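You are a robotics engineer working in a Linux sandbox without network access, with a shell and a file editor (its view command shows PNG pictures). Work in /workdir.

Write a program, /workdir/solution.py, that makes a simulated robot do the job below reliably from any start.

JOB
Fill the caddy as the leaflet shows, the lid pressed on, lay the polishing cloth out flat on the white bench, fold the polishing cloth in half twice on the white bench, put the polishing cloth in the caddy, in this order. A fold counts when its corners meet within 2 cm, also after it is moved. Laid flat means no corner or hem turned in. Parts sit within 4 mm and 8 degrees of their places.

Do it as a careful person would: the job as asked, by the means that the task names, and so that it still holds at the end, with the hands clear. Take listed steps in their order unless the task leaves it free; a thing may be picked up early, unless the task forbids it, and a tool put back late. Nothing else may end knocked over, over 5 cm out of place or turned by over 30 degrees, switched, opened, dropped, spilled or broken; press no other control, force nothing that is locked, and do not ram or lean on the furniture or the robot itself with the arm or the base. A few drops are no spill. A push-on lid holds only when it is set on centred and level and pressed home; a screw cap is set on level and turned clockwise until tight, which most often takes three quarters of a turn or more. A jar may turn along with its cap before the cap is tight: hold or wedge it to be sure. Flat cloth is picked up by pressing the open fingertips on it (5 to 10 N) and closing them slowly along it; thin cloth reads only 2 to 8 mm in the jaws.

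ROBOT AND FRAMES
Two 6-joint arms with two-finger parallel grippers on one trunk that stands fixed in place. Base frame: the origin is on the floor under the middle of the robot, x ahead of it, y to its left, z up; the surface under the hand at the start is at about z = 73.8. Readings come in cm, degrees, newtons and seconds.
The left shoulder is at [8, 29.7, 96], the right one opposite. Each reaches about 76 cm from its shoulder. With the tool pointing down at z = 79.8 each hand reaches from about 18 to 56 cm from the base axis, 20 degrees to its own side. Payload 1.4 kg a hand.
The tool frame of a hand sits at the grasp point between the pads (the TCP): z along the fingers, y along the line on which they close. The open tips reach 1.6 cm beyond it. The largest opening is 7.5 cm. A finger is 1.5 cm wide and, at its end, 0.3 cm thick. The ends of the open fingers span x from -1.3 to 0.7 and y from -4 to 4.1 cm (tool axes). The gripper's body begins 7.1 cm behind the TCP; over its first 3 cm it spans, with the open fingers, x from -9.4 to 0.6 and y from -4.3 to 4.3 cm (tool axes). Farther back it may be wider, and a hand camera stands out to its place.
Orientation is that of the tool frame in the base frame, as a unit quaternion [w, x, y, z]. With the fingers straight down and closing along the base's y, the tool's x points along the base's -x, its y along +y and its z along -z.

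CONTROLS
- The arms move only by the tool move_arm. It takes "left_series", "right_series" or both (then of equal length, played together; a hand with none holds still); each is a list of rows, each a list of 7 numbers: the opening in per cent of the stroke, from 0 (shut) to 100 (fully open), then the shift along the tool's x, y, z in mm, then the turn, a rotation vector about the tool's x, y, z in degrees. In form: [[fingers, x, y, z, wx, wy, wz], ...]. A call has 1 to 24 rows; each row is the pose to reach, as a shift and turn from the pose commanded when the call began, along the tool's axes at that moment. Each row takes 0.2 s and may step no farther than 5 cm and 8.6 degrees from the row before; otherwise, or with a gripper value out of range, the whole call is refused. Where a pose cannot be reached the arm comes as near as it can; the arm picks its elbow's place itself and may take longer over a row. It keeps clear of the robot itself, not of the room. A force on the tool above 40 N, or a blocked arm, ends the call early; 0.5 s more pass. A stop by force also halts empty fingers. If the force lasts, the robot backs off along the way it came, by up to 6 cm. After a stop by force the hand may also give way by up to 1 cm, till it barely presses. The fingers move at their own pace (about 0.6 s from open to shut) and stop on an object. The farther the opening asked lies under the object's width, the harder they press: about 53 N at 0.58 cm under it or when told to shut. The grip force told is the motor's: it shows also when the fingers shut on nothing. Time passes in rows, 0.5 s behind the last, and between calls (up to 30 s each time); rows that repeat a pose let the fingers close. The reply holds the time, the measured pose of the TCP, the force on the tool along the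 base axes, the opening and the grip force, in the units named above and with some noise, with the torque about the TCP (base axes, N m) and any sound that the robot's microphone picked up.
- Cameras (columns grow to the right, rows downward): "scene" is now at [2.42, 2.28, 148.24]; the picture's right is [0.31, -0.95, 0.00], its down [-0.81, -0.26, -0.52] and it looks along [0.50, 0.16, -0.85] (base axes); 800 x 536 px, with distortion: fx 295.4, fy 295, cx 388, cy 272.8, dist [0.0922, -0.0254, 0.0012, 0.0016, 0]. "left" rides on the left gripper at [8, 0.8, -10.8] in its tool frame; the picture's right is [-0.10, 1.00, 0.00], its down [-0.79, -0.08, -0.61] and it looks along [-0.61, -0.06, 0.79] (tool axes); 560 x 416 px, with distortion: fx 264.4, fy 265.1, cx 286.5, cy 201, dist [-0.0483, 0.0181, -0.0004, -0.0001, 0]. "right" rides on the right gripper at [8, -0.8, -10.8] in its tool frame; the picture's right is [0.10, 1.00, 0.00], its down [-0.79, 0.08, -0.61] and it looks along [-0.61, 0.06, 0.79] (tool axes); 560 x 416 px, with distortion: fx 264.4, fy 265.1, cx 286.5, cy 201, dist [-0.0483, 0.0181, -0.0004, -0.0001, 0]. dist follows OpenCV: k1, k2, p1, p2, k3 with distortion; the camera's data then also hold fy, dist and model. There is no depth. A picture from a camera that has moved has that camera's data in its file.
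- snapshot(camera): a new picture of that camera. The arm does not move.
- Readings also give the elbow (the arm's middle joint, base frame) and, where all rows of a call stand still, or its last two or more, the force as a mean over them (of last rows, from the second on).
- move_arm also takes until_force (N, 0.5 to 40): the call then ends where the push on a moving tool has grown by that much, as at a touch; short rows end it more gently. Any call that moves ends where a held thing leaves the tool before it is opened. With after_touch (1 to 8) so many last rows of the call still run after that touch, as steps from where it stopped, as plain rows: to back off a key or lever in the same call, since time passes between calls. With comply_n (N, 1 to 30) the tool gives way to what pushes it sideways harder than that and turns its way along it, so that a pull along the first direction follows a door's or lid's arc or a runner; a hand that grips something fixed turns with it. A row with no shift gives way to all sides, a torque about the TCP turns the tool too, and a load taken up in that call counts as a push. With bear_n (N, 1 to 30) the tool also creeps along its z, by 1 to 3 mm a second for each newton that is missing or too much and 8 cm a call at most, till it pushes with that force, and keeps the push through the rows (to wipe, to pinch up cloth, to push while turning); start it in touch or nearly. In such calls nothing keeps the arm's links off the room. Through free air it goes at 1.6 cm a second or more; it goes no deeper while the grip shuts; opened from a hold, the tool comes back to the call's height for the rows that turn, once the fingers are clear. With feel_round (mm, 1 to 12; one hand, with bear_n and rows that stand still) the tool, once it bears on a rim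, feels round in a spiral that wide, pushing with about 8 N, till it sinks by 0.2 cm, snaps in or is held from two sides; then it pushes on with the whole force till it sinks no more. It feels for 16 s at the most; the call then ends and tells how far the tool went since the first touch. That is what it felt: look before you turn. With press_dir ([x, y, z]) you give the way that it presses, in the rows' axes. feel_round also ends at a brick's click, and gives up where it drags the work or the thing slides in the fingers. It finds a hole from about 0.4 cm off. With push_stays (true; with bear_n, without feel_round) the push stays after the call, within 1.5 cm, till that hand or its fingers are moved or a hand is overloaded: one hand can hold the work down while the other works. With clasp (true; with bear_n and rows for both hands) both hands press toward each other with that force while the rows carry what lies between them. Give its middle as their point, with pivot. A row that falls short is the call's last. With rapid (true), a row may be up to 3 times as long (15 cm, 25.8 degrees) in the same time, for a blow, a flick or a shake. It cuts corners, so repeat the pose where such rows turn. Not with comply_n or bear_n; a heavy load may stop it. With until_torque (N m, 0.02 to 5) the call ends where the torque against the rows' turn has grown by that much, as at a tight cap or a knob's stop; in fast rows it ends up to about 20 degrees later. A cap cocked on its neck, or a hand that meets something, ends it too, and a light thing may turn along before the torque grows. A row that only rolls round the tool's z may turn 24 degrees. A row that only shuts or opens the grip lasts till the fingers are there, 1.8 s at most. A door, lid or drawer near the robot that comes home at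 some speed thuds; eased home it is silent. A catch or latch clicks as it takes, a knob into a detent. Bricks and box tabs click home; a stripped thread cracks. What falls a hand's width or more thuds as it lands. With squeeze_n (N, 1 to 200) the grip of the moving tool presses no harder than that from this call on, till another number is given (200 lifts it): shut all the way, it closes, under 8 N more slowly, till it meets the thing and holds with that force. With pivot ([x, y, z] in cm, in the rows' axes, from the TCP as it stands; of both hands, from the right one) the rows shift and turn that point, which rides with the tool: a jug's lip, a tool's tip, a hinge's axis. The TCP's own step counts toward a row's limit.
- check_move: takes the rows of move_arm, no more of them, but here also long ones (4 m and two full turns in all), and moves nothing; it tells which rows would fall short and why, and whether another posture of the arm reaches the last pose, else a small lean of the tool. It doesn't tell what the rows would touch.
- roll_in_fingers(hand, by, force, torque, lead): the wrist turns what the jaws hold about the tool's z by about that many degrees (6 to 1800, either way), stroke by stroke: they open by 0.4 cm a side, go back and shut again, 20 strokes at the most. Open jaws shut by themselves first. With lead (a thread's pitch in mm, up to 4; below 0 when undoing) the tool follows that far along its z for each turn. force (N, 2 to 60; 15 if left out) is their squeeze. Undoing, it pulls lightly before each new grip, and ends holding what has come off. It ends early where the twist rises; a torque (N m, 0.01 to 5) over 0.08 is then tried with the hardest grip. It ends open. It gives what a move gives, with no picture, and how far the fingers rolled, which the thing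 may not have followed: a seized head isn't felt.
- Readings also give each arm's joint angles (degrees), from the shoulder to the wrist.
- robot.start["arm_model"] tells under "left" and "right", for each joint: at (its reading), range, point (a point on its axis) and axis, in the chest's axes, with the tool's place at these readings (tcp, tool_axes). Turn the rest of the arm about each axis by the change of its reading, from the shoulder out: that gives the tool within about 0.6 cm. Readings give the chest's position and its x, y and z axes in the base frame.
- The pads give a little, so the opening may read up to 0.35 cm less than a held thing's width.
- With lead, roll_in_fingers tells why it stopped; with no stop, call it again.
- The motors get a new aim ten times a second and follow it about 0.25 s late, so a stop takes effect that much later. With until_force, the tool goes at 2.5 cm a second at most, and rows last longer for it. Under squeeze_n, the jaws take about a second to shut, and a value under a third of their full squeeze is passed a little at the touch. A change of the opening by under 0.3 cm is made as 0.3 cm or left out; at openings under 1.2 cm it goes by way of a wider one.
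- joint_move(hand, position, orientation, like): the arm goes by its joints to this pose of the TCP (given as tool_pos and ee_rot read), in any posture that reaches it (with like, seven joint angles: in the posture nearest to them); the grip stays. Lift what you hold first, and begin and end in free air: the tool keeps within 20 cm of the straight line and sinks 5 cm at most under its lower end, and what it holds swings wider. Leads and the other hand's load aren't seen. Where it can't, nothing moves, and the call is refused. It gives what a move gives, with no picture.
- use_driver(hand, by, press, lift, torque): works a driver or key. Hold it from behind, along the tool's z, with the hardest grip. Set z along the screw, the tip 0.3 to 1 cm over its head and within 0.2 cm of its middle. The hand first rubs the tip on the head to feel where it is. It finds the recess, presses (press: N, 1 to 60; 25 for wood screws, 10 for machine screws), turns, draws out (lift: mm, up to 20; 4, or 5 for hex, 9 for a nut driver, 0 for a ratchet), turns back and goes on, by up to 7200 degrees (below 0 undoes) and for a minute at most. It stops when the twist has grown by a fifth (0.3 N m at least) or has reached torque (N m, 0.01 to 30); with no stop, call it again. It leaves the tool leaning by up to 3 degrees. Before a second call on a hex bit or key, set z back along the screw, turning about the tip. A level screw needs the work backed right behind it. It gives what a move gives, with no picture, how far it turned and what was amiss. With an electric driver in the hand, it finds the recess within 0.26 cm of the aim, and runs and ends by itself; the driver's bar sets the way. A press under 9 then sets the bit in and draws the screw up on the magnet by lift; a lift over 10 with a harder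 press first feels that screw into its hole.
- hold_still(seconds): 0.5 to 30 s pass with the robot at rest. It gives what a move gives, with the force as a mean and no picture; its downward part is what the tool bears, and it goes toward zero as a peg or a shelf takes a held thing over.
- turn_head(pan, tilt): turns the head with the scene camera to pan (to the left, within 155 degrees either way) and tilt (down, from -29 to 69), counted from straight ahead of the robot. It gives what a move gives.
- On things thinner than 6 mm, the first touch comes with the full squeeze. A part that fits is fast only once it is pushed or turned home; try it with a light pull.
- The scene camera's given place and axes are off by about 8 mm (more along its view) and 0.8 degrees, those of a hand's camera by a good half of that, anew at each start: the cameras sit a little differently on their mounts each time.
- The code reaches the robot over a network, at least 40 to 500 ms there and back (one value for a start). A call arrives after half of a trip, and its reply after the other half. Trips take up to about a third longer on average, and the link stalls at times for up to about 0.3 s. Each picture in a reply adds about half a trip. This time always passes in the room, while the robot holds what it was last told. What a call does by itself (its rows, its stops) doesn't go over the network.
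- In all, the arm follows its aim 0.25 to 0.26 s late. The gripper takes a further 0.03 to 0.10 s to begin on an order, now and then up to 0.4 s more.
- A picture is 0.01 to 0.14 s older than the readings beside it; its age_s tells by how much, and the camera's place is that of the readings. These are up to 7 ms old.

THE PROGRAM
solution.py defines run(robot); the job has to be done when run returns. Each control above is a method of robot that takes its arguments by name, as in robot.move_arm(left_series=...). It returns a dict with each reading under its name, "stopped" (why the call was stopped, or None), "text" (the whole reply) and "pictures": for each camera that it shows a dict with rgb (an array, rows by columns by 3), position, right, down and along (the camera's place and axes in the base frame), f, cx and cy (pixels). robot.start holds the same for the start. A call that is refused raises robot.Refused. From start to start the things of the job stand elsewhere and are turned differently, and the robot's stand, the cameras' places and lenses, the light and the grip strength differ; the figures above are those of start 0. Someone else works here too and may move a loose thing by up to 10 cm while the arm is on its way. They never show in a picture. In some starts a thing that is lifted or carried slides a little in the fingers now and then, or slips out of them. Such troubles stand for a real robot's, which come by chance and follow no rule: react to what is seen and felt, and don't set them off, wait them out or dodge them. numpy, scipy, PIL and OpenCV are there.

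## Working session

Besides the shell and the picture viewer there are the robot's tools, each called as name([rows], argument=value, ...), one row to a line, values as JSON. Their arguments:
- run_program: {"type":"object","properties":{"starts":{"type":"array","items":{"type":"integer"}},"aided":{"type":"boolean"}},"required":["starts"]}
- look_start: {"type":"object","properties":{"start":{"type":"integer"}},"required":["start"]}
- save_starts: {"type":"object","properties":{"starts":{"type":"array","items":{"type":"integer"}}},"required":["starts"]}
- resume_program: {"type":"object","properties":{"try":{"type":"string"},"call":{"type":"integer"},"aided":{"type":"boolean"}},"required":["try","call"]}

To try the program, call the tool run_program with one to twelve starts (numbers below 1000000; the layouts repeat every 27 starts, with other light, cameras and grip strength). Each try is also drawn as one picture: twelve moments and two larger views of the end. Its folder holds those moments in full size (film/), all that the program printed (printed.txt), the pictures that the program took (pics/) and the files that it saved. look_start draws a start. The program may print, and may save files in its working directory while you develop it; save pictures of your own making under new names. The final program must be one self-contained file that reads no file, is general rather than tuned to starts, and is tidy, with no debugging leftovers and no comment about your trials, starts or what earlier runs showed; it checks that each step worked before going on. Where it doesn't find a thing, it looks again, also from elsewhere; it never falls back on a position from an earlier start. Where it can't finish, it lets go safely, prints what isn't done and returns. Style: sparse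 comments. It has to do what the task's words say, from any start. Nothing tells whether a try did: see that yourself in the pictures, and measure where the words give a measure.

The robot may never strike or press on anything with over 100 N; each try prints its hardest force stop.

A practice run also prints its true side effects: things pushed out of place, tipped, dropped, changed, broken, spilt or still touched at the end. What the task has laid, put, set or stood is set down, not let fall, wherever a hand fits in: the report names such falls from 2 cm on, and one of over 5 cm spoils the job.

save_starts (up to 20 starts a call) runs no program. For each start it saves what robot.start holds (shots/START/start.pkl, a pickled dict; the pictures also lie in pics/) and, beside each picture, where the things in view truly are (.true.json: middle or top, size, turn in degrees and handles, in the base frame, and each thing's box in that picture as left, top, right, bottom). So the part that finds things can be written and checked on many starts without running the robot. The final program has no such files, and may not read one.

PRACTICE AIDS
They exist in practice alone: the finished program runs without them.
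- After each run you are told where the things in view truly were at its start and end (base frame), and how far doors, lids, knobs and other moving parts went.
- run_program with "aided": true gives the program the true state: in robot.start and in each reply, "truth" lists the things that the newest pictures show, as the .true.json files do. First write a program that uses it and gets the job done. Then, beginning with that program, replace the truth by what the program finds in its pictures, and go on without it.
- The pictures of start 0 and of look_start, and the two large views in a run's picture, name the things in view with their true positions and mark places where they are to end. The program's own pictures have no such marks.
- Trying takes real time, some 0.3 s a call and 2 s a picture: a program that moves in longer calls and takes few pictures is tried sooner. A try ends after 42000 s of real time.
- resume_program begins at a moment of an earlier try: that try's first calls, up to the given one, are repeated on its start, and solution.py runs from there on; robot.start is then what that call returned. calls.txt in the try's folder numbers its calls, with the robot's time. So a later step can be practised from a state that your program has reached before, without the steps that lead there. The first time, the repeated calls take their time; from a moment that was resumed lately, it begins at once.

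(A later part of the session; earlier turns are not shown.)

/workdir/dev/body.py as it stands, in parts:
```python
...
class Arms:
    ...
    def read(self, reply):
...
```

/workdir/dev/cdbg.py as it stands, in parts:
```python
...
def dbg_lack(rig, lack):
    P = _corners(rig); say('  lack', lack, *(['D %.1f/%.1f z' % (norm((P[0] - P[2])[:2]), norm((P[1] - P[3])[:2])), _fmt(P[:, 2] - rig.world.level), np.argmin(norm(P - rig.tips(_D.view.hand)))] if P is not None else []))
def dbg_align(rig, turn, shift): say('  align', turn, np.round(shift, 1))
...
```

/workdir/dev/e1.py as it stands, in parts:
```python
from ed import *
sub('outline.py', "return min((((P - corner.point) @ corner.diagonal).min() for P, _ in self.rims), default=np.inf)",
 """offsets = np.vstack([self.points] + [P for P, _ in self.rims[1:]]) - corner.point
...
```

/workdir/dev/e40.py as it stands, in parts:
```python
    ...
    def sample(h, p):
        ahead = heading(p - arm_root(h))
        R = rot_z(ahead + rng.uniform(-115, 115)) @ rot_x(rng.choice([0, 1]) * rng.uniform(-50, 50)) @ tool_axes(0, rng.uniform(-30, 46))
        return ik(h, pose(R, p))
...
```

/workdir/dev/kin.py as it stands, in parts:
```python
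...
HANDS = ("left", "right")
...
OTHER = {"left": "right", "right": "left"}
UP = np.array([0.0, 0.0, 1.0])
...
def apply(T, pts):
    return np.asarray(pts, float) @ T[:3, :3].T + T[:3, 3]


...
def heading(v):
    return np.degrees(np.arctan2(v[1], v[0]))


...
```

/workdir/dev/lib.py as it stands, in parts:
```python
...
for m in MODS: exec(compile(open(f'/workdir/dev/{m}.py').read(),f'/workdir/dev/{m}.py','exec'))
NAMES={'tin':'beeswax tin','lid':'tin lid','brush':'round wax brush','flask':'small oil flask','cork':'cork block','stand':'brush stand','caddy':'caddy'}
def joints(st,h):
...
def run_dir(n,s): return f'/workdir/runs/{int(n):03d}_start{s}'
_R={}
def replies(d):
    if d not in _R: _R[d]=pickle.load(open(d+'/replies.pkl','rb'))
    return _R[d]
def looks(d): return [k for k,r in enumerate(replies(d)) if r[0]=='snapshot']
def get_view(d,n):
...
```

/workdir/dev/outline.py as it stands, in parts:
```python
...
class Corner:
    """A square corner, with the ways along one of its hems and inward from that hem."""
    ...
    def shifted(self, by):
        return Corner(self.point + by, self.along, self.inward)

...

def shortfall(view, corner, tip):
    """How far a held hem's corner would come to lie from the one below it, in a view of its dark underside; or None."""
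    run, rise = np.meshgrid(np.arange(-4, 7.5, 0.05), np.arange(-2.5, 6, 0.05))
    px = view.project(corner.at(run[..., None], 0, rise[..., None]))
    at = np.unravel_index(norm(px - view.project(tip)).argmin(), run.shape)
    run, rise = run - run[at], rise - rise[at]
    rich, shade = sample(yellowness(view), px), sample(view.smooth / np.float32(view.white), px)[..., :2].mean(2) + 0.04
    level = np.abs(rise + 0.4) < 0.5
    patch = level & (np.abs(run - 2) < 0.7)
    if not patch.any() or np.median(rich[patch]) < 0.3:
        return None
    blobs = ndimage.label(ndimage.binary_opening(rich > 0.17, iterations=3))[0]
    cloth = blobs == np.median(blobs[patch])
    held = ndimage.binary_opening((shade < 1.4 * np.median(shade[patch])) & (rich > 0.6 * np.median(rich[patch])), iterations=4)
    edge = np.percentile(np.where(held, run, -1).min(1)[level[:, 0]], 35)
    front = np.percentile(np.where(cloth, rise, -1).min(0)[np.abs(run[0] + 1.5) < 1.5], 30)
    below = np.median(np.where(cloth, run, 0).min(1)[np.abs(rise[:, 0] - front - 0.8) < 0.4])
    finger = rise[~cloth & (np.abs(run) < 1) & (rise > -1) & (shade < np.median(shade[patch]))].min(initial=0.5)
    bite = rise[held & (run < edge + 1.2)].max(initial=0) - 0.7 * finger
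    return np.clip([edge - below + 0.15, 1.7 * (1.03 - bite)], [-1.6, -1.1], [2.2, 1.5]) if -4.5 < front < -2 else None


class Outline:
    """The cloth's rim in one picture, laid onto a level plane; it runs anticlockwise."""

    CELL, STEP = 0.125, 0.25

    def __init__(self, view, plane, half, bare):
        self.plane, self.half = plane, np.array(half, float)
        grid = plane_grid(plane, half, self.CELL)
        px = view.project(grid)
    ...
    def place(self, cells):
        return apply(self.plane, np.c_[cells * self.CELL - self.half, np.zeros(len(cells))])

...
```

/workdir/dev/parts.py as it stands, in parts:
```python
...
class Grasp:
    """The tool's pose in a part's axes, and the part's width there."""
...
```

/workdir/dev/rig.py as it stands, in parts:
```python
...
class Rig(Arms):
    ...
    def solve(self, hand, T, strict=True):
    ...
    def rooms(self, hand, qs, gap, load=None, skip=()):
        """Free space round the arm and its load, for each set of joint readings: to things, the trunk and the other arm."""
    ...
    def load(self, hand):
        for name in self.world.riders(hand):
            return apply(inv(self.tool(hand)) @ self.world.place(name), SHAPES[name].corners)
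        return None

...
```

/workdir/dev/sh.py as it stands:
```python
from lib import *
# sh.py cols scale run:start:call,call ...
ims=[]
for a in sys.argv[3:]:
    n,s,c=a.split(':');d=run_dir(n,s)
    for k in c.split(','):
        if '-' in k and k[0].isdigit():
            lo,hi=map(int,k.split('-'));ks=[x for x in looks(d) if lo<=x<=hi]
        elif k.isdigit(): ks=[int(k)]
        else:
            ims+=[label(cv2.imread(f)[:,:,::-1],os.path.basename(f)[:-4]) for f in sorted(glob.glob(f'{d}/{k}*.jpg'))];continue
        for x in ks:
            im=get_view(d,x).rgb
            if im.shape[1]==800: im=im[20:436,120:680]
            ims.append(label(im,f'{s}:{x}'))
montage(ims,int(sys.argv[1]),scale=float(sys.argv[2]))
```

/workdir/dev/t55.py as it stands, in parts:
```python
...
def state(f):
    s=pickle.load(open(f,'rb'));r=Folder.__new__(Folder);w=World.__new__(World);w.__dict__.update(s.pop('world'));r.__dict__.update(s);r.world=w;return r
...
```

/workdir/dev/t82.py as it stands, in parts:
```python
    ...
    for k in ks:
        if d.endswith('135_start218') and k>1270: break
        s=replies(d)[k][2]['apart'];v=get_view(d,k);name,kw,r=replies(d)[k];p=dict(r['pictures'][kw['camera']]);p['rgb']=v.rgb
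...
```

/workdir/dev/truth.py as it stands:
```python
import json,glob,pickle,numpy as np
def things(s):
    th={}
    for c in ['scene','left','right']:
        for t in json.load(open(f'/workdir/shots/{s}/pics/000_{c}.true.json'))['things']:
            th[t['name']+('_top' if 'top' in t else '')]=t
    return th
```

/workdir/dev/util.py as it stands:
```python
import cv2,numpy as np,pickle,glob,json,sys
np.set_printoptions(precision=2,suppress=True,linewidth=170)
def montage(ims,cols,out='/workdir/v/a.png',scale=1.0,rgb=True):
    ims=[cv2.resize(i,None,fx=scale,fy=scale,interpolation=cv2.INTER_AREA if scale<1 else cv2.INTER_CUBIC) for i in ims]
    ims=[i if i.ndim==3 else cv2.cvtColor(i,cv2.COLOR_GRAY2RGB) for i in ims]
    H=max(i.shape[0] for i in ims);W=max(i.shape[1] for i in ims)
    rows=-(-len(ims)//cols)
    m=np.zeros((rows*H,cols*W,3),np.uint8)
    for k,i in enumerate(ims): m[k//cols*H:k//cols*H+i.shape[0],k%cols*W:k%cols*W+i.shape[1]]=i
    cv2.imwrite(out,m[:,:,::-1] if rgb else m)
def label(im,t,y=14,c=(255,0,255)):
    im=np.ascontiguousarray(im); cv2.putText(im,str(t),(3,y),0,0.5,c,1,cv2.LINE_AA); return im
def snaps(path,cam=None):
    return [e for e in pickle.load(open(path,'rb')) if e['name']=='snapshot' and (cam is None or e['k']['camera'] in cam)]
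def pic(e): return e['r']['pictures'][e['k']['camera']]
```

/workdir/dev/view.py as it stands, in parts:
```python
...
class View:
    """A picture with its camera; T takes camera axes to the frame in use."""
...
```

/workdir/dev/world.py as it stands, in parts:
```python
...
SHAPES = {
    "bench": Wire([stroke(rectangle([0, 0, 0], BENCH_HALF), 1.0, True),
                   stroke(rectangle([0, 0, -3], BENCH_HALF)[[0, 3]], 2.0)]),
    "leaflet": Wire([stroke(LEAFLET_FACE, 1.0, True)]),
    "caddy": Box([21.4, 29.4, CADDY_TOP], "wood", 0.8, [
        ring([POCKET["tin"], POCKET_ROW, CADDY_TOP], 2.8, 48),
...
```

```bash
cd /workdir/dev; cat rig.py; sed -n 1,163p kin.py | grep -n "def \|^[A-Z_]* = " | cut -c1-150
```

```text
# ---------------------------------------------------------------- looking and moving

class Rig(Arms):
    """The arms and cameras in the room; poses here are true ones, as far as the pictures tell."""

    def __init__(self, robot):
        super().__init__(robot)
        views = {hand: View(robot.snapshot(camera=hand)["pictures"][hand]) for hand in HANDS}
        self.world = World({hand: inv(fk(hand, self.q[hand])) @ views[hand].told for hand in HANDS})
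        self.world.q = self.q
        self.white = {}
        self.heap = np.zeros((0, 3))
        self.fingers_seen = {}
        for hand, view in views.items():
            view.hand, view.q = hand, self.q[hand]
            self.fingers_seen[hand] = self.gap(hand) > 7 and self.world.observe_fingers(view, self.gap(hand)) > 0.7

    @property
    def bench(self):
        return self.world.place("bench")

    def tool(self, hand):
        return self.world.tool(hand, self.q[hand])

    def solve(self, hand, T, strict=True):
        q = ik(hand, T, strict)
        if q is None:
            return None
        q = q - self.world.joint_error(hand, q)
        if strict and ((q < JOINT_MIN) | (q > JOINT_MAX)).any():
            return None
        return np.clip(bent(q, JOINT_MIN[2]), JOINT_MIN, JOINT_MAX)

    def at_rest(self, hand, view):
        before, self.q[hand] = self.q[hand], ik(hand, view.told @ inv(self.world.mounts[hand]), False)
        return row_share(hand, before, self.q[hand]) < 0.04

    def look(self, hand=None):
        camera = hand or "scene"
        for _ in range(4):
            view = View(self.robot.snapshot(camera=camera)["pictures"][camera])
            if not hand or self.at_rest(hand, view):
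                break
        view.hand = hand
        if hand:
            view.q = self.q[hand]
            self.world.arm_moved(hand, view.q)
            if not self.fingers_seen[hand] and self.gap(hand) > 4 and not self.world.riders(hand):
                self.fingers_seen[hand] = self.world.observe_fingers(view, self.gap(hand)) > 0.7
        view.T = self.world.camera(view)
        back = inv(view.T)
        hidden = view.hull(apply(back, SHELF.corners + SHELF_AT), 3) & (hand is None)
        for other in HANDS:
            for points in gripper_parts(self.gap(other)):
                hidden |= view.hull(apply(back @ self.tool(other), points), 4)
            q = self.q[other] + self.world.joint_error(other, self.q[other])
            for a, b, radius in limbs(other, q) if other != hand else []:
                hidden |= view.hull(apply(back, np.vstack([a + BALL * (radius + 0.7), b + BALL * (radius + 0.7)])), 3)
        view.clear = ~hidden
        if "bench" in self.world.slot:
            self.balance(view)
        dbg("look", self, view)
        return view

    def balance(self, view):
        white, weight = bench_white(view, self.bench, ~self.cover(view, "bench"))
        total, sum_ = self.white.get(view.hand, (1e-3, 1e-3 * np.percentile(view.smooth, 70, axis=(0, 1))))
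        self.white[view.hand] = total, sum_ = total + weight, sum_ + weight * white
        view.white = sum_ / total

    def cover(self, view, name):
        """The pixels in which other things stand before this one."""
        def far(thing):
            return norm(self.world.place(thing)[:2, 3] - view.T[:2, 3])

        mask = np.zeros_like(view.clear)
        for other, on in self.world.on.items():
            if other in (name, "leaflet", self.world.on.get(name)) or self.world.on.get(name) in HANDS:
                continue
            if name in ("bench", "caddy") or on in HANDS or far(other) < far(name) - 1:
                mask |= view.hull(apply(inv(view.T) @ self.world.place(other), SHAPES[other].corners), 2)
        return mask

    def observe(self, view, name, need=0.5, commit=True):
        clear = view.clear
        edge_maps(view)
        view.clear = clear & ~self.cover(view, name)
        support = self.world.observe(view, name, need, commit)
        dbg("observe", self, view, name, support)
        view.clear = clear
        return support

    def in_sight(self, view, name):
        px = view.project(apply(self.world.place(name), np.vstack([P for _, P, _ in SHAPES[name].skin()])))
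        return (view.shows(px) * (sample(np.float32(self.cover(view, name)), px) < 0.5)).mean()

    def distance(self, points, skip=(), low=0.0):
        """From points to the walls and to whatever stands on the bench."""
        local = apply(inv(self.bench), points)
        room = np.minimum(BENCH_HALF[0] - local[..., 0], BENCH_HALF[1] - local[..., 1]) - 1.0
        beside = local[..., 1] + BENCH_HALF[1]
        room = np.minimum(room, np.maximum(beside + 1, local[..., 2] - 4))
        room = np.minimum(room, np.maximum(beside + 12, local[..., 2] - 19))
        for name in self.world.on:
            if name in skip or self.world.on[name] in HANDS:
                continue
            local = apply(inv(self.world.place(name)), points)
            if name == "leaflet":
                top = LEAFLET_FACE[2]
                before = local @ unit([-top[2], 0, top[0]])
                room = np.minimum(room, np.max([before, np.abs(local[..., 1]) - top[1], local[..., 2] - top[2]], 0) - 1)
            else:
                if name == "caddy":
                    in_tray = TRAY_HALF - np.abs(local - TRAY_MIDDLE)[..., :2].max(-1)
                    local[..., 2] += low + np.clip(in_tray, 0, CADDY_TOP - CADDY_FLOOR)
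                near = (local[..., 2] ** 2 < 400) & (norm(local[..., :2]) < SHAPES[name].radius + 8)
                room[near] = np.minimum(room[near], SHAPES[name].distance(local[near]))
        if len(self.heap) and "cloth" not in skip:
            room = np.minimum(room, spatial.cKDTree(self.heap).query(points, distance_upper_bound=11)[0] - 2.5)
        return np.minimum(room, 8)

    def rooms(self, hand, qs, gap, load=None, skip=()):
        """Free space round the arm and its load, for each set of joint readings: to things, the trunk and the other arm."""
        qs = [q + self.world.joint_error(hand, q) for q in qs]
        local = np.vstack(gripper_parts(gap))
        grounded = local[:, 2] > -2
        if load is not None:
            local, grounded = np.vstack([local, load]), np.r_[grounded, np.ones(len(load), bool)]
        balls = [limb_balls(hand, q) for q in qs]
        points = np.array([np.vstack([b, apply(fk(hand, q), local)]) for q, (b, _) in zip(qs, balls)])
        radii = np.r_[balls[0][1], np.zeros(len(local))]
        low = 1.3 * np.r_[0 * balls[0][1], grounded]
        things = (np.minimum(self.distance(points, skip, low), points[..., 2] - self.world.level + low) - radii).min(1)
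        outer, size = points[:, 15:], radii[15:] + np.where(radii[15:] == CAMERA_SIZE, 4.0, 1.5)
        own = np.minimum(SHELF.distance(outer - SHELF_AT), norm(outer - arm_root(hand) + UP * 2) - 6) - size
        own = np.minimum(own.min(1), (norm(points[..., :2] - [-2, 0]) - radii).min(1) - 6)
        other, between = OTHER[hand], np.full(len(qs), 8.0)
        if other not in skip:
            centres, sizes = limb_balls(other, self.q[other])
            jaws = apply(fk(other, self.q[other]), np.vstack(gripper_parts(self.gap(other)))[::3])
            balls = np.c_[np.vstack([centres, jaws]), np.r_[sizes, np.ones(len(jaws))]]
            between = [apart(np.c_[P, radii], balls) - 3.5 for P in points]
        return np.c_[things, own, between]

    def room(self, *arguments, **options):
        return self.rooms(*arguments, **options).min(1)

    def load(self, hand):
        for name in self.world.riders(hand):
            return apply(inv(self.tool(hand)) @ self.world.place(name), SHAPES[name].corners)
        return None

    def line(self, hand, goal, step=2.0, start=None, ease=True):
        """Joint readings along a straight way."""
        start = self.tool(hand) if start is None else start
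        d = untwist(inv(start) @ goal)
        length = max(norm(d[:3]) / step, norm(d[3:]) / (2.2 * step), 0.01)
        t = np.linspace(0, 1, int(np.ceil(length)) + 1)[1:]
        if ease:
            t = np.r_[t[:-1], 1 - 0.25 * t[0], 1]
        return [self.solve(hand, blend(start, goal, k), False) for k in t]

    def go(self, hand, qs, grip=None, **options):
        grip = self.grip[hand] if grip is None else grip
        return self.follow({hand: [(q, grip) for q in qs]}, **options)

    def glide(self, hand, goal, step=1.5, grip=None, **options):
        return self.go(hand, self.line(hand, goal, step), grip, **options)

    def jaws(self, hand, grip, rows=2, **options):
        return self.play({hand: [(self.order[hand], grip)] * rows}, **options)

    def detours(self, hand, ends):
        """Ways by the joints between two sets of readings, from the lowest to the most roundabout."""
        for out in (0, 9):
            for height, draw_in in ((0, 0), (8, 0), (12, 0), (16, 0), (20, 0), (25, 0), (25, 0.3), (34, 0.3)):
                sides = []
                for q in ends:
                    T = self.world.tool(hand, q)
                    up = shifted(T, UP * max(0, self.world.level + height - T[2, 3]) + [out * (T[0, 3] < 32), 0, 0])
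                    sides.append([q] + self.line(hand, up, 1.5, T, False))
                middle = through(sides[0][-1], sides[1][-1])
                middle += np.outer(np.sin(np.linspace(0, np.pi, len(middle))), [0, -110, 60, 0, 0, 0]) * draw_in
                yield np.vstack([sides[0], middle, sides[1][::-1]])
        dice = np.random.default_rng(0)
        for _ in range(80 * (not self.world.riders(hand))):
            yield through(ends[0], *(0.8 * a + 0.2 * b + dice.normal(0, 18, 6) for a, b in (ends, ends[::-1])), ends[1])

    def route(self, hand, goal, gap, load=None, skip=()):
        """The first way to the goal that has room to spare, else the one with most room."""
        ends = [self.q[hand], goal]
        tight = self.rooms(hand, ends, gap, load, skip)
        best = (-np.inf, None)
        for way in self.detours(hand, ends):
            way = np.clip([bent(q, JOINT_MIN[2]) for q in way], JOINT_MIN, JOINT_MAX)
            tips = np.array([fk(hand, q)[:3, 3] for q in way])
            allowed = np.min([tight[k] + 0.15 * norm(tips - tips[-k])[:, None] - 0.3 for k in (0, 1)], 0)
            spare = (self.rooms(hand, way, gap, load, skip) - np.minimum(allowed, 1.8)).min()
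            if spare > best[0]:
                best = (spare, way)
            if spare > 0:
                break
        dbg("route", self, hand, len(best[1]), best[0], tight.min(1))
        if best[0] < -1.6 or tight[1, 2] < -6:
            raise Blocked(f"the {hand} arm has no free way")
        return thinned(hand, best[1], 0.82 if self.synced[hand] and best[0] > 0 else 0.4)

    def travel(self, hand, goal, grip=None, load=None, skip=()):
        """Takes a hand to a pose, or to joint readings, round whatever is in its way."""
        goal = goal if goal.ndim == 1 else self.solve(hand, goal, False)
        load = self.load(hand) if load is None else load
        for _ in range(4):
            why = self.go(hand, self.route(hand, goal, max(self.gap(hand), grip or 0), load, skip), grip)
            if not why and not self.synced[hand] and self.room(hand, [self.q[hand]], self.gap(hand), load)[0] > 1.5:
                self.sync(hand)
            if not why or not why.startswith("short"):
                return why
            # Held off by the robot's own body: lifting the wrist frees the camera.
            self.go(hand, [np.clip(self.q[hand] - [0, 0, 0, 24, 0, 0], JOINT_MIN - 2, JOINT_MAX)])
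        return why

    def hides(self, hand, q, watch):
        """The share of the watched points that the arm hides from the head."""
        eye = np.array([2.0, 0.0, 148.0])
        centres, radii = limb_balls(hand, q)
        centres = np.vstack([centres, apply(fk(hand, q), [[-3, 0, -6], [0, 0, -1]])]) - eye
        aside = norm(np.cross(unit(watch - eye)[:, None], centres)) - np.r_[radii, 7, 5]
        return (aside.min(1) < 2.5).mean()

    def park(self, hands=HANDS, watch=None, passing=()):
        """Draws arms back to where they hide least of the watched points, and let the other arm pass."""
        if watch is None:
            watch = plane_grid(self.bench @ pose(p=[-13, 0, 0]), (20, 45), 5).reshape(-1, 3)
        for hand in hands:
            qs = [np.array([heading(self.bench[:3, 0]) + SIDE[hand] * turn, *bend, 0, 0])
                  for turn in (-60, -25, -10, 5, 25, 50, 80) for bend in ((-48, 100, 80), (-45, 130, 50), (15, 85, 55))]
            qs = [q for q in qs if abs(q[0]) < JOINT_MAX[0]]
            room = self.room(hand, qs, STROKE, skip=[OTHER[hand]])
            cost = [20 * self.hides(hand, q, watch) + max(0, 5 - free) + 0.004 * np.abs(q - self.q[hand]).max()
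                    + 0.5 * (q[1] > 0) for q, free in zip(qs, room)]
            for other in passing:
                cost += np.maximum([7 - apart(arm_balls(hand, q), arm_balls(OTHER[hand], other)) for q in qs], 0)
            for k in np.argsort(cost)[:3]:
                with contextlib.suppress(Blocked):
                    if np.abs(qs[k] - self.q[hand]).max() < 5 or not self.travel(hand, qs[k]):
                        break


def through(*stops):
    return np.vstack([np.linspace(a, b, int(np.abs(b - a).max() / 2) + 2) for a, b in zip(stops, stops[1:])])


def thinned(hand, way, pace=0.82):
    """As few of the joint readings as make rows of a good length, with a soft end."""
    kept = [way[0]]
    for q, following in zip(way[1:], way[2:]):
        if row_share(hand, kept[-1], following) > pace:
            kept.append(q)
    return kept[1:] + [0.25 * kept[-1] + 0.75 * way[-1], way[-1]]
11:HANDS = ("left", "right")
12:SIDE = {"left": 1.0, "right": -1.0}
13:OTHER = {"left": "right", "right": "left"}
14:UP = np.array([0.0, 0.0, 1.0])
20:def unit(v):
25:def norm(v):
29:def rot_x(a):
34:def rot_y(a):
39:def rot_z(a):
44:def rot_vec(v):
48:def turn_of(R):
52:def pose(R=None, p=(0, 0, 0)):
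60:def inv(T):
64:def apply(T, pts):
68:def shifted(T, d):
72:def twist(v):
76:def untwist(T):
80:def blend(A, B, t):
84:def wrap(a, period=360.0):
88:def heading(v):
92:def toward(a):
96:def tool_axes(azimuth, tilt):
104:FOREARM = np.array([24.5, 0.0, 6.0])
105:WRIST_TO_TCP = np.array([4.4, 0.0, 16.63])
106:TOOL_AT_ZERO = np.array([[0.0, 0, 1], [0, 1, 0], [-1, 0, 0]])
107:JOINT_MIN = np.array([-145.0, -52, 27, -87, -86, -116])
108:JOINT_MAX = np.array([145.0, 116, 172, 87, 86, 116])
111:def arm_root(hand):
115:def chain(hand, q):
129:def fk(hand, q):
133:def ik(hand, T, strict=True):
156:def jacobian(hand, q):
```

```bash
cd /workdir/dev; cat t55.py | head -20; cat > t100.py <<'E'
from lib import *
from t55 import state
np.set_printoptions(precision=1,suppress=True,linewidth=220)
r=state(run_dir(136,234)+'/state_flask.pkl')
T=r.world.place('cork');print(T[:3,3],heading(T[:3,0]),{n:r.world.place(n)[:3,3] for n in r.world.on},SHAPES['cork'].half)
for hand in HANDS:
  for az in range(0,360,90):
    for tilt in (42,49,57,65,72,80):
        g=Grasp('cork',az,tilt);tool=T@g.T;qs=[r.solve(hand,shifted(tool,UP*z)) for z in (-.5,4)]
        if qs[0] is not None: print(hand,az,tilt,qs,r.rooms(hand,[r.solve(hand,tool,False)],g.opening,skip=['cork',OTHER[hand]]))
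E
python t100.py; ./lg 136 228 84 229 | grep "align\|SLIP\|PLAN\|  ! \| at " | cut -c1-120 | awk 'NR<=24 || NR>48'
```

```text
# head view of each corner of flat states, with lack and the true displacement
from lib import *
def state(f):
    s=pickle.load(open(f,'rb'));r=Folder.__new__(Folder);w=World.__new__(World);w.__dict__.update(s.pop('world'));r.__dict__.update(s);r.world=w;return r
def head(d,n):
    r=state(f'{d}/state_s{n}.pkl');v=get_view(d,max(k for k in looks(d) if k<=n));zone=r.bench@pose(p=[-12,0,0.1])
    bare=~v.hull(apply(inv(v.T)@r.world.place('caddy'),SHAPES['caddy'].corners),2)
    return r,v,Outline(v,zone,(27,49),bare),np.array(v.truth['polishing cloth']['own_corners'])
if __name__=='__main__':
  rows=[]
  for d in sorted(glob.glob('/workdir/runs/%s_*'%sys.argv[1])):
    L=[l.split() for l in open(d+'/log.txt') if len(l.split())>3]
    for i,w in enumerate(L):
        if w[2]=='CLOTH' and w[3]=='0' and float(w[7])<1.3:
            ks=[]
            for x in L[i+1:]:
                if x[2]=='CLOTH': break
                if x[2]=='lack': ks.append((int(x[-1]),x[3]))
            if not ks: continue
            r,v,o,P=head(d,int(w[0]));C=[c for c,_ in o.hems()];idx=[np.argmin(norm(P-c.point)) for c in C]
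[71.6  3.4 72.9] 88.93668913665498 {'leaflet': array([79.2, 11.8, 72.9]), 'caddy': array([ 61.7, -22.5,  72.9]), 'tin': array([ 73.4, -16.7,  73.7]), 'lid': array([ 73.4, -16.8,  77.1]), 'flask': array([ 72.1, -26.4,  73.7]), 'cork': array([71.6,  3.4, 72.9]), 'stand': array([62.4, -1.9, 72.9]), 'brush': array([ 72.6, -21.9,  73.6])} [1.8 2.5 2.4]
left 270 65 [array([-26.3,  80.1,  45.2,  -8.7,  21.7, -12.8]), array([-26.3,  74. ,  47.1,  -4.4,  21.7, -12.8])] [[-0.3 20.2  8. ]]
left 270 72 [array([-26.8,  79.4,  53.6, -23.8,  23.4,  -9.9]), array([-26.8,  72.6,  56.7, -20.1,  23.4,  -9.9])] [[-2.2 20.1  8. ]]
left 270 80 [array([-27.4,  81.7,  57.7, -39. ,  24.9,  -6.2]), array([-27.4,  74. ,  62.4, -36. ,  24.9,  -6.2])] [[-4.2 20.1  8. ]]
84 128s align lid seated [ -0.05 -0.04 0.06 0.98 -0.6 -30. ]
84 128s PLAN brush -4.17 right 65 30 70 False
89 136s at grasp [ 0.13 -0. 0.15] [-1.4, -0.9, 1.1]
101 150s SLIP the place for the brush wasn't reached
111 167s PLAN brush -1.84 right 42 20 50 False
120 181s at grasp [ 0.04 -0.06 0.13] [-0.5, -0.3, 1.2]
127 190s align brush [-0.06 0.08 -0.05 0.48 -0.21 -0.04]
129 191s align brush [-0.16 0.01 -0.15 0.21 -0.39 -0.01]
131 193s align brush [-0.14 0.1 0.05 -0.03 0.17 0.3 ]
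133 194s align brush [-0.04 0.18 0.13 0.38 0.02 0.05]
135 196s align brush [-0.11 0.08 0.3 -0.05 0.22 0.12]
137 198s align brush [0.07 0.2 0.18 0.22 0.15 0.03]
139 199s align brush [0.04 0.18 0.1 0.32 0.07 0.13]
141 201s align brush in [ 0.25 0.4 2.84 1.11 -0.56 0.02]
143 203s align brush in [ 0.63 0.66 2.83 1.6 -1.71 -0.18]
148 208s align brush [-0.02 -0.11 -0.34 -0.15 0.19 -0.06]
150 210s align brush [-0.06 -0.14 0.4 -0.21 0.36 -0.15]
152 211s align brush [ 0.08 -0.02 0.2 0.04 0.42 -0.22]
154 213s align brush in [ 0.43 0.36 2.81 1.04 -0.47 -0.06]
156 216s align brush in [ 1.31 0.77 2.82 2.21 -3.04 -0.47]
161 220s align brush [ 0.09 -0.04 0.21 0.48 -0.44 -0.1 ]
163 222s align brush [-0.09 -0.1 -0.03 0.18 -0.08 0.05]
165 224s align brush [-0.07 -0.01 -0.02 0.23 -0.23 0.01]
167 226s align brush in [ 0.28 0.25 2.7 0.79 -0.87 -0.05]
```

```bash
cd /workdir/dev; ./lg 136 228 84 112 | grep -v "route" | cut -c1-130 | head -60; echo ...; ./lg 136 228 167 229 | grep "brush in\|SLIP\|PLAN\|  ! \| at " | cut -c1-120
```

```text
84 128s obs right caddy 0.97 err [0.66 0.01 0.04]
84 128s obs right lid 0.71 err [0.27 0.09 0.13]
84 128s align lid seated [ -0.05 -0.04 0.06 0.98 -0.6 -30. ]
84 128s STAGE lid
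84 128s PLAN brush -4.17 right 65 30 70 False
85 132s follow r n11 [-0.23 -0.6 0.15 0.03 0.08 0.13] 
86 132s obs right brush 0.67 err [0.28 0.39 0.03]
87 134s follow r n4 [-0.15 -0.38 0.71 -0.68 -0. -0.09] 
88 134s obs right brush 0.70 err [0.33 0.43 0.04]
89 136s follow r n6 [-0.03 0.2 -0.75 0.54 -0.09 -0.11] 
89 136s at grasp [ 0.13 -0. 0.15] [-1.4, -0.9, 1.1]
91 139s follow r n3 [-0.06 0.92 -0.22 0.41 0.08 0.03] 
92 139s obs right brush 0.92 err [0.31 0.35 0.6 ]
93 143s follow r n14 [ 0.17 -0.19 -0.56 0.78 -0.13 0.01] 
94 143s obs right brush 0.91 err [ 0.32 -0.03 0.11]
94 143s obs right caddy 0.00 err [ 0.68 -0.02 0.01]
94 143s obs right caddy 0.00 err [ 0.68 -0.02 0.01]
95 145s follow r n4 [-0.1 0.05 -0.17 0.22 0.25 -0.01] 
96 145s track None caddy 0.83 [ 55.51 -23.63 74.81] False
96 145s obs None caddy 0.96 err [0.55 0.1 0.01]
97 148s follow r n3 [ 0.03 0.03 -0.13 -0.02 0.31 -0.14] 
98 148s obs right brush 0.90 err [0.28 0.19 0.14]
98 148s obs right caddy 0.00 err [0.55 0.11 0.01]
98 148s obs right caddy 0.00 err [0.55 0.11 0.01]
99 150s follow r n4 [ 0.05 -0.28 0.47 -0.06 -0.02 -0.04] 
100 150s track None caddy 0.27 [ 57.63 -27.39 74.81] False
101 150s track right caddy 0.10 [ 86.18 -25.98 74.81] False
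101 150s SLIP the place for the brush wasn't reached
102 154s follow r n9 [ 0.01 -0.17 0.28 -0.3 0.04 -0.19] 
104 154s obs right brush 0.37 err [1.55 0.72 0.41]
104 154s obs right brush 0.32 err [1.07 0.49 0.21]
104 154s obs right brush 0.72 err [0.56 0.24 0.1 ]
104 154s obs right brush 0.79 err [ 0.05 -0.01 0.09]
104 154s obs right brush 0.84 err [-0.46 -0.26 0.19]
104 154s obs right brush 0.55 err [-0.95 -0.49 0.38]
104 154s obs right brush 0.48 err [-1.4 -0.71 0.66]
104 154s obs right brush 0.79 err [ 0.05 -0.01 0.09]
104 154s obs right brush 0.79 err [-0.15 -0.1 0.13]
105 157s follow r n5 [-0.18 0. 0.38 -0.23 0.26 -0.26] 
106 158s follow r n3 [-0.02 0.04 -0.02 -0.78 -0.03 -0.24] 
107 160s follow r n3 [ 0.08 -0.4 -0.12 -0.41 -0.19 -0.12] 
109 163s follow r n7 [-0.1 -0.14 -0.04 -0.44 -0.11 0.05] 
110 167s follow r n16 [-1.51 -0.75 -0.41 0.22 0.73 -1.42] 
111 167s track None caddy 0.87 [ 55.49 -23.61 74.81] False
111 167s obs None caddy 0.99 err [0.55 0.12 0.02]
111 167s track None brush 0.75 [54.51 -7.25 74.82] False
111 167s obs None brush 0.79 err [0.45 0.15 0.02]
111 167s track None flask 0.77 [37.17 10.66 74.82] False
111 167s obs None flask 0.91 err [ 0.24 0.09 -0.03]
111 167s track None cork 0.90 [43.64 9.91 74.82] False
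111 167s obs None cork 1.00 err [ 0.24 0.08 -0.01]
111 167s track None stand 0.86 [60.38 -3.5 74.82] False
111 167s obs None stand 0.90 err [0.41 0.19 0.02]
111 167s PLAN brush -1.84 right 42 20 50 False
112 174s follow r n15 [ 0.76 0.35 0.67 -0.16 -0.54 0.93] 
...
167 226s align brush in [ 0.28 0.25 2.7 0.79 -0.87 -0.05]
169 228s align brush in [-0.01 0.17 2.81 0.25 2.18 -0.45]
188 244s align brush in [-0.01 0.08 1.85 0.02 -0.14 0.18]
200 259s align brush in [ 0.23 0.15 2.38 0.29 -0.49 -0.29]
202 261s align brush in [ 0.1 0.04 1.13 0.18 -0.24 -0.02]
214 275s align brush in [ 0.44 0.14 2.34 0.53 -1.15 -0.25]
216 277s align brush in [ 0.18 0.09 1.72 0.28 -0.49 -0.32]
220 284s SLIP the brush didn't go into its pocket
229 299s PLAN brush -inf 0 40
229 299s SLIP no hand can bring the brush to its place
```

```bash
cd /workdir/dev; cat > t101.py <<'E'
from lib import *
np.set_printoptions(precision=2,suppress=True,linewidth=220)
d=run_dir(136,228)
for k in looks(d):
    if 84<=k<=229:
        name,kw,r=replies(d)[k];t=r.get('truth');T={x['name']+('_top' if 'top' in x else ''):x for x in ((t['things'] if isinstance(t,dict) else t) if t else [])}
        b=T.get('round wax brush');c=T.get('caddy');i=r['view']
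        if b and c and 'brush' in i['things'] and (k<128 or k%4<2 or k>215):
            E=i['things']['brush'];C=i['things']['caddy']
            print(k,kw['camera'][0],'true',np.array(b['centre']),'size',np.array(b['size']) if 'size' in b else '', 'rel err',apply(E,UP*SHAPES['brush'].height/2)-apply(C,UP*1.5)-(np.array(b['centre'])-c['centre']),'caddy',np.array(c['centre'])[:2],'axis',E[:3,2])
E
python t101.py; grep -n "POCKET\|\"brush\"" shapes.py | cut -c1-220
```

```text
84 r true [65.9  7.  80.3] size [ 3.  3. 11.] rel err [-0.29  0.36  0.  ] caddy [ 54.9 -23.7] axis [0. 0. 1.]
86 r true [65.9  7.  80.3] size [ 3.  3. 11.] rel err [-0.29  0.36  0.  ] caddy [ 54.9 -23.7] axis [0. 0. 1.]
88 r true [65.9  7.  80.3] size [ 3.  3. 11.] rel err [-0.37  0.42  0.  ] caddy [ 54.9 -23.7] axis [0. 0. 1.]
92 r true [65.7  6.9 80.7] size [ 3.  3. 11.] rel err [-0.32  0.36  0.07] caddy [ 54.9 -23.7] axis [0.02 0.01 1.  ]
94 r true [ 66.2 -21.9  85.7] size [ 3.  3. 11.] rel err [-0.34  0.01  0.09] caddy [ 54.9 -23.7] axis [-0.  0.  1.]
96 s true [ 66.3 -21.9  89.7] size [ 3.  3. 11.] rel err [-0.44 -0.04  0.1 ] caddy [ 54.9 -23.7] axis [-0. -0.  1.]
98 r true [ 66.1 -22.   85.4] size [ 3.  3. 11.] rel err [-0.26  0.09  0.12] caddy [ 54.9 -23.7] axis [-0. -0.  1.]
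100 s true [ 66.  -22.   89.3] size [ 3.  3. 11.] rel err [-0.36  0.09  0.18] caddy [ 54.9 -23.7] axis [-0. -0.  1.]
101 r true [ 66.  -22.   89.3] size [ 3.  3. 11.] rel err [-0.34  0.1   0.16] caddy [ 54.9 -23.7] axis [-0. -0.  1.]
103 r true [53.6 -7.6 82.3] size [ 3.  3. 11.] rel err [-0.51 -0.12  0.08] caddy [ 54.9 -23.7] axis [-0.  0.  1.]
104 s true [53.6 -7.6 82.3] size [ 3.  3. 11.] rel err [-0.51 -0.12  0.08] caddy [ 54.9 -23.7] axis [-0.  0.  1.]
113 r true [54.1 -7.4 80.3] size [ 3.  3. 11.] rel err [-0.1   0.04  0.  ] caddy [ 54.9 -23.7] axis [0. 0. 1.]
115 r true [54.1 -7.4 80.3] size [ 3.  3. 11.] rel err [-0.3  -0.02  0.  ] caddy [ 54.9 -23.7] axis [0. 0. 1.]
117 r true [54.1 -7.4 80.3] size [ 3.  3. 11.] rel err [-0.35 -0.18  0.  ] caddy [ 54.9 -23.7] axis [0. 0. 1.]
119 r true [54.1 -7.4 80.3] size [ 3.  3. 11.] rel err [-0.36 -0.26  0.  ] caddy [ 54.9 -23.7] axis [0. 0. 1.]
123 r true [53.9 -7.5 81.7] size [ 3.  3. 11.] rel err [-0.33 -0.35  0.03] caddy [ 54.9 -23.7] axis [0. 0. 1.]
125 r true [ 65.9 -22.4  84.9] size [ 3.  3. 11.] rel err [-0.02  0.16  0.41] caddy [ 54.9 -23.7] axis [-0.01  0.    1.  ]
127 r true [ 66.1 -22.2  83.3] size [ 3.  3. 11.] rel err [-0.32  0.13  0.16] caddy [ 54.9 -23.7] axis [-0. -0.  1.]
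129 r true [ 66.  -22.2  83.1] size [ 3.  3. 11.] rel err [-0.3   0.22  0.4 ] caddy [ 54.9 -23.7] axis [-0. -0.  1.]
133 r true [ 66.3 -22.2  83.3] size [ 3.  3. 11.] rel err [-0.43  0.25  0.54] caddy [ 54.9 -23.7] axis [-0.01 -0.    1.  ]
137 r true [ 66.4 -22.3  83.4] size [ 3.  3. 11.] rel err [-0.43  0.29  0.47] caddy [ 54.9 -23.7] axis [-0. -0.  1.]
141 r true [ 66.6 -22.3  83.3] size [ 3.  3. 11.] rel err [-0.53  0.39  0.37] caddy [ 54.9 -23.7] axis [-0.02 -0.01  1.  ]
148 r true [ 66.1 -22.4  83. ] size [ 3.  3. 11.] rel err [-0.41  0.32  0.24] caddy [ 54.9 -23.7] axis [0. 0. 1.]
152 r true [ 66.3 -22.4  83.5] size [ 3.  3. 11.] rel err [-0.45  0.25  0.36] caddy [ 54.9 -23.7] axis [-0. -0.  1.]
156 r true [ 67.1 -22.5  83.4] size [ 3.  3. 11.] rel err [-0.18  0.17  0.21] caddy [ 54.9 -23.7] axis [-0.05  0.01  1.  ]
161 r true [ 65.9 -22.3  83.6] size [ 3.  3. 11.] rel err [-0.13  0.15  0.21] caddy [ 54.9 -23.7] axis [-0.01  0.    1.  ]
165 r true [ 65.9 -22.2  83.2] size [ 3.  3. 11.] rel err [-0.16  0.17  0.38] caddy [ 54.9 -23.7] axis [-0. -0.  1.]
169 r true [ 66.5 -22.4  83.1] size [ 3.  3. 11.] rel err [0.06 0.17 0.35] caddy [ 54.9 -23.7] axis [-0.04  0.    1.  ]
172 r true [ 65.7 -22.2  84.3] size [ 3.  3. 11.] rel err [-0.24  0.25  0.45] caddy [ 54.9 -23.7] axis [ 0.02 -0.    1.  ]
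176 r true [ 66.4 -22.2  83.1] size [ 3.  3. 11.] rel err [-0.57  0.18  0.51] caddy [ 54.9 -23.7] axis [-0. -0.  1.]
180 r true [ 66.3 -22.2  83.2] size [ 3.  3. 11.] rel err [-0.53  0.26  0.48] caddy [ 54.9 -23.7] axis [-0.01  0.    1.  ]
184 r true [ 66.4 -22.2  83.1] size [ 3.  3. 11.] rel err [-0.62  0.28  0.59] caddy [ 54.9 -23.7] axis [-0.  0.  1.]
188 r true [ 66.4 -22.3  82.2] size [ 3.  3. 11.] rel err [-0.61  0.27  0.56] caddy [ 54.9 -23.7] axis [-0.  0.  1.]
196 r true [ 66.4 -22.4  83.2] size [ 3.  3. 11.] rel err [-0.34  0.36  0.44] caddy [ 55.3 -23.7] axis [0. 0. 1.]
200 r true [ 66.8 -22.4  82.8] size [ 3.  3. 11.] rel err [-0.39  0.26  0.44] caddy [ 55.3 -23.7] axis [-0.01  0.    1.  ]
208 r true [ 66.5 -22.4  84.7] size [ 3.  3. 11.] rel err [-0.12  0.42  0.63] caddy [ 55.5 -23.8] axis [-0. -0.  1.]
212 r true [ 66.7 -22.3  83.2] size [ 3.  3. 11.] rel err [-0.32  0.09  0.46] caddy [ 55.5 -23.8] axis [-0. -0.  1.]
216 r true [ 67.  -22.4  82.1] size [ 3.  3. 11.] rel err [-0.42  0.3   0.53] caddy [ 55.5 -23.8] axis [-0.01  0.    1.  ]
222 r true [54.1 -7.7 81.9] size [ 3.  3. 11.] rel err [-0.49 -0.04  0.41] caddy [ 55.7 -23.8] axis [ 0.   -0.01  1.  ]
223 s true [54.1 -7.7 81.9] size [ 3.  3. 11.] rel err [-0.49 -0.04  0.41] caddy [ 55.7 -23.8] axis [ 0.   -0.01  1.  ]
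```

```bash
cd /workdir/dev; python sh.py 4 1.2 136:231:w 136:230:w 136:236:w 136:239:w 136:233:w; cat t89.py | head -30; cat t94.py
```

```text
# collect the second folds: views and outcome
from lib import *
import lib
def corners(d,k):
    t=replies(d)[k][2].get('truth');t={x['name']+('_top' if 'top' in x else ''):x for x in ((t['things'] if isinstance(t,dict) else t) if t else [])}
    c=t.get('polishing cloth');return np.array(c['own_corners']) if c and 'own_corners' in c else None
G=[]
for n in sys.argv[1:]:
  for d in sorted(glob.glob(f'/workdir/runs/{n}_start*')):
    g=None;mine=[]
    for k,r in enumerate(replies(d)):
        s=r[2].get('side')
        if not s: continue
        kind=int(s['fingers'])
        if g is None or k>g['last']+25: g=dict(id='%s:%d'%(d[-3:],k),views={});mine.append(g)
        v=get_view(d,k);p=dict(r[2]['pictures'][r[1]['camera']]);p['rgb']=v.rgb;g['last']=k
        raw=corners(d,k)
        if raw is not None: g['delta']=(s['P']-raw)[0]
        g['views'][kind]=dict(pic=p,T=v.T,white=v.white,clear=v.clear,cam=v.hand,tool=v.info['tools'][s['hand']],**s)
    for g in mine:
        ks=[k for k in looks(d) if k>g['last'] and replies(d)[k][1]['camera']=='scene' and corners(d,k) is not None]
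        if ks and 'delta' in g: g['end']=corners(d,ks[0])+g['delta'];G.append(g)
    lib._R.clear()
pickle.dump(G,open('/workdir/dev/W.pkl','wb'));print(len(G),[(g['id'],''.join(map(str,g['views']))) for g in G])
from lib import *
G=[g for g in pickle.load(open('/workdir/dev/W.pkl','rb')) if 3 in g['views']]
for g in G:
    s,h=g['views'][3],g['views'][1];v=View(s['pic']);v.T,v.white,v.clear=s['T'],s['white'],s['clear'];c=Corner(*s['c']);top=np.argsort(norm(h['P']-h['c'][0]))
    E=(g['end']-c.point)@np.array([c.along,c.inward]).T;print(g['id'],(E[top[:2]].mean(0)-E[top[2:]].mean(0)).round(1),shortfall(v,c,s['tips']).round(1),end=' | ')
```

View /workdir/v/a.png

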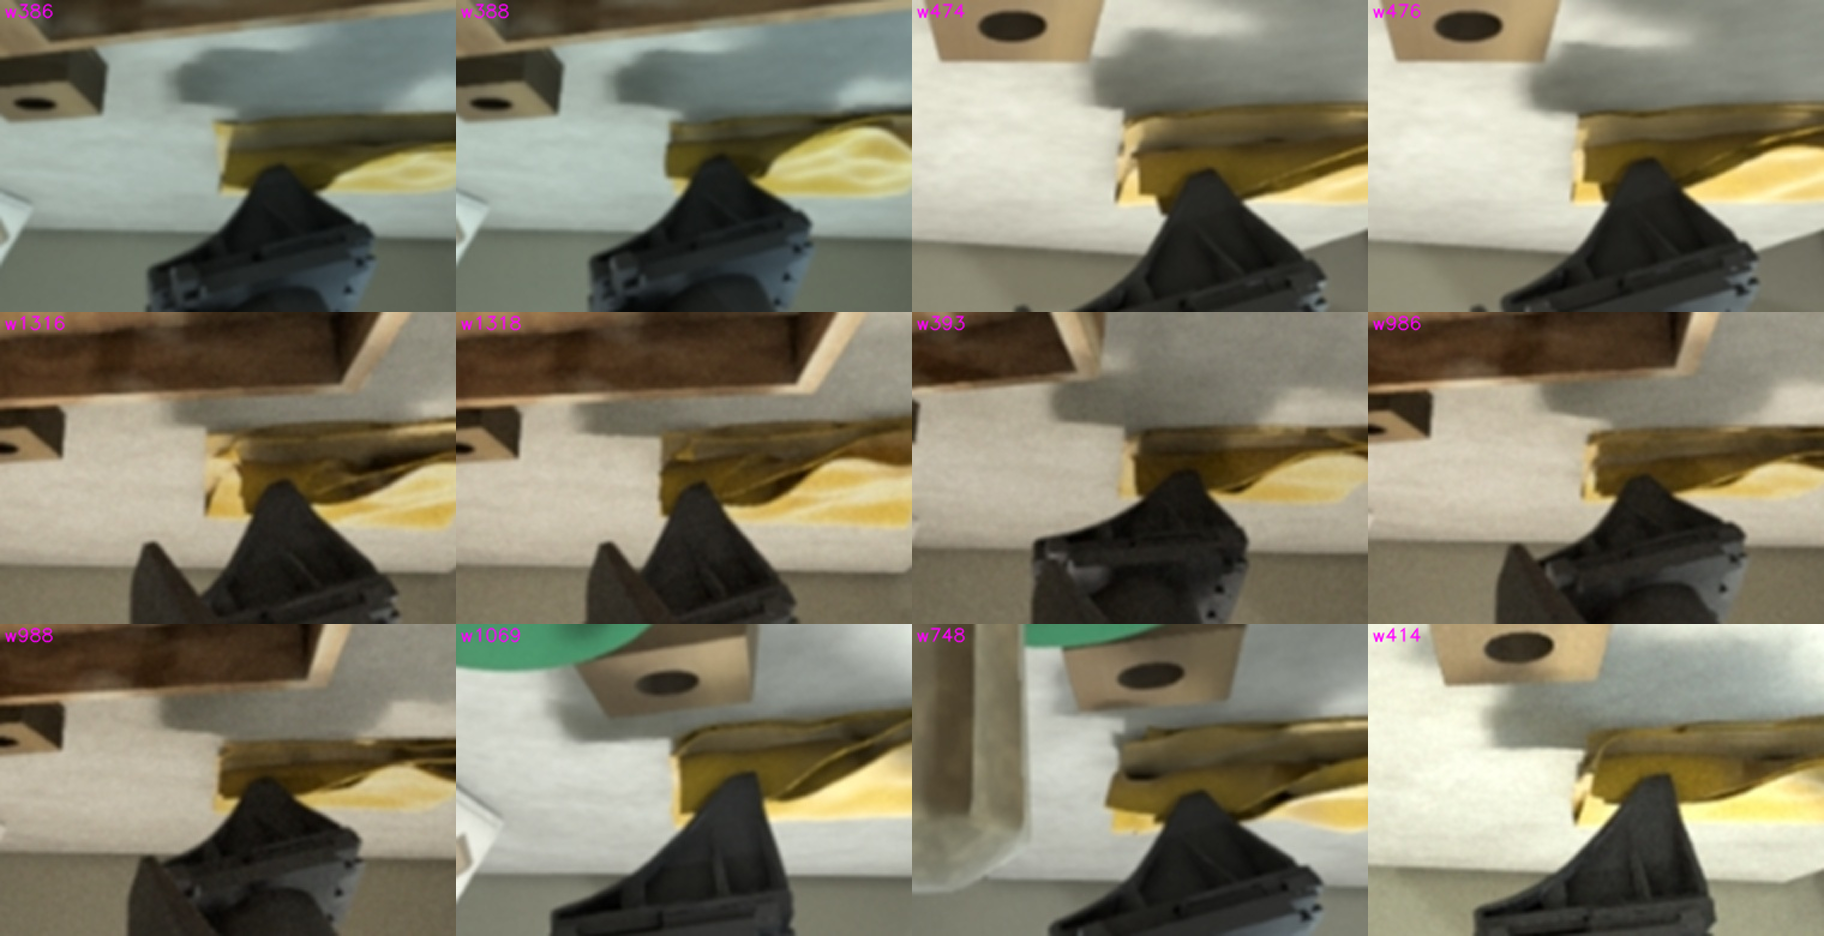

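```bash
cd /workdir/dev; cp W.pkl W135.pkl; cp V.pkl V135.pkl; cat > t102.py <<'E'
# all far watch views with truth
from lib import *
import lib
G=[]
for n in sys.argv[1:]:
  for d in sorted(glob.glob(f'/workdir/runs/{n}_start*')):
    for k,r in enumerate(replies(d)):
        s=r[2].get('side')
        if not s or int(s['fingers'])!=3 or (d.endswith('135_start218') and k>1270): continue
        v=get_view(d,k);p=dict(r[2]['pictures'][r[1]['camera']]);p['rgb']=v.rgb
        G.append(dict(id='%s:%d'%(d[-3:],k),pic=p,T=v.T,white=v.white,clear=v.clear,things=v.info['things'],**s))
    lib._R.clear()
pickle.dump(G,open('/workdir/dev/W3.pkl','wb'));print(len(G))
E
python t102.py 135 136
cat > t103.py <<'E'
from lib import *
import inspect
src=open('outline.py').read();src=src[src.index('def shortfall'):src.index('class Outline')].replace("    return np.clip","    L.update(locals())\n    return np.clip");L={};exec(src)
ims=[];E=[]
for s in pickle.load(open('W3.pkl','rb')):
    v=View(s['pic']);v.T,v.white,v.clear=s['T'],s['white'],s['clear'];c=Corner(*s['c']);L.clear();m=shortfall(v,c,s['tips'])
    P=(s['P']-c.point)@np.array([c.along,c.inward,UP]).T;P=P[np.argsort(P[:,2])];t=P[2:,0].mean()-P[:2,0].mean();t2=P[2:,0].min()-P[:2,0].min()
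    if m is not None: E.append((m[0]-t,m[0]-t2))
    print(s['id'],'%.1f/%.1f'%(t,t2),None if m is None else m.round(1),end=' | ')
    if L and (len(sys.argv)<2 or s['id'][:3] in sys.argv[1:]):
        im=sample(v.rgb,L['px']).copy()
        for k,col in (('cloth',(255,0,0)),('held',(0,0,255))): im[L[k]^ndimage.binary_erosion(L[k])]=col
        im[:,np.abs(L['run'][0]-L['edge'])<.03]=(0,255,255);im[:,np.abs(L['run'][0]-L['below'])<.03]=(255,0,255)
        ims.append(label(im[::-1].copy(),s['id']))
print(np.mean(E,0),np.std(E,0));montage(ims[:16],8,scale=1)
E
python t103.py 229 230 231 232 236 239
```

```text
39
216:464 -0.3/-0.4 [0.9 1.4] | 216:893 -1.2/-1.0 [-0.8  0. ] | 217:438 0.8/0.9 [1.  0.3] | 217:816 0.0/-0.1 [0.5 0.1] | 217:1113 0.8/1.2 [1.3 0.3] | 219:761 0.3/-0.1 [0.2 0.8] | 221:439 1.1/1.1 [ 0.9 -0.7] | 221:761 2.2/1.9 [ 1.4 -0.6] | 222:417 -0.9/-0.2 [0.  0.2] | 222:1042 1.9/1.8 [ 1.6 -0.3] | 223:534 1.4/1.1 [ 0.8 -0.4] | 223:1073 1.5/0.2 [0.6 0.4] | 224:553 0.8/1.1 [0.8 0.6] | 224:918 1.6/1.2 [ 1.2 -1.1] | 225:514 1.8/1.0 [ 1.  -0.4] | 225:889 -0.9/-1.8 [-0.8  0.2] | 227:642 0.1/0.4 [0.3 0.1] | 229:447 -0.9/-1.9 None | 229:829 0.0/0.1 [ 0.2 -0.1] | 229:1284 0.3/-0.3 None | 230:474 1.7/1.2 [ 0.9 -0.8] | 230:476 1.1/0.6 [ 0.7 -1.1] | 231:386 1.1/1.2 [1.1 0. ] | 231:388 0.2/0.2 [0.9 0.1] | 232:678 0.4/0.6 [-0.3 -0.1] | 232:1009 0.0/0.1 None | 232:1302 1.0/1.1 None | 233:414 0.7/0.5 [ 0.6 -0. ] | 235:903 0.3/0.3 [0.5 0.7] | 236:393 0.8/0.9 [ 0.7 -0.1] | 236:986 0.7/0.5 [0.8 0.2] | 236:988 0.1/-0.1 [0.3 0.4] | 236:1316 1.1/1.8 [ 1.9 -0.7] | 236:1318 -0.8/-0.0 [ 0.2 -0.5] | 237:433 0.5/0.3 None | 238:618 1.5/1.5 [1.5 0.2] | 238:620 0.0/-0.0 [0.2 0.1] | 239:748 0.1/-0.6 [-0.2  0.7] | 239:1069 0.5/0.5 [ 0.6 -0.9] | [0.04 0.14] [0.51 0.4 ]
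```

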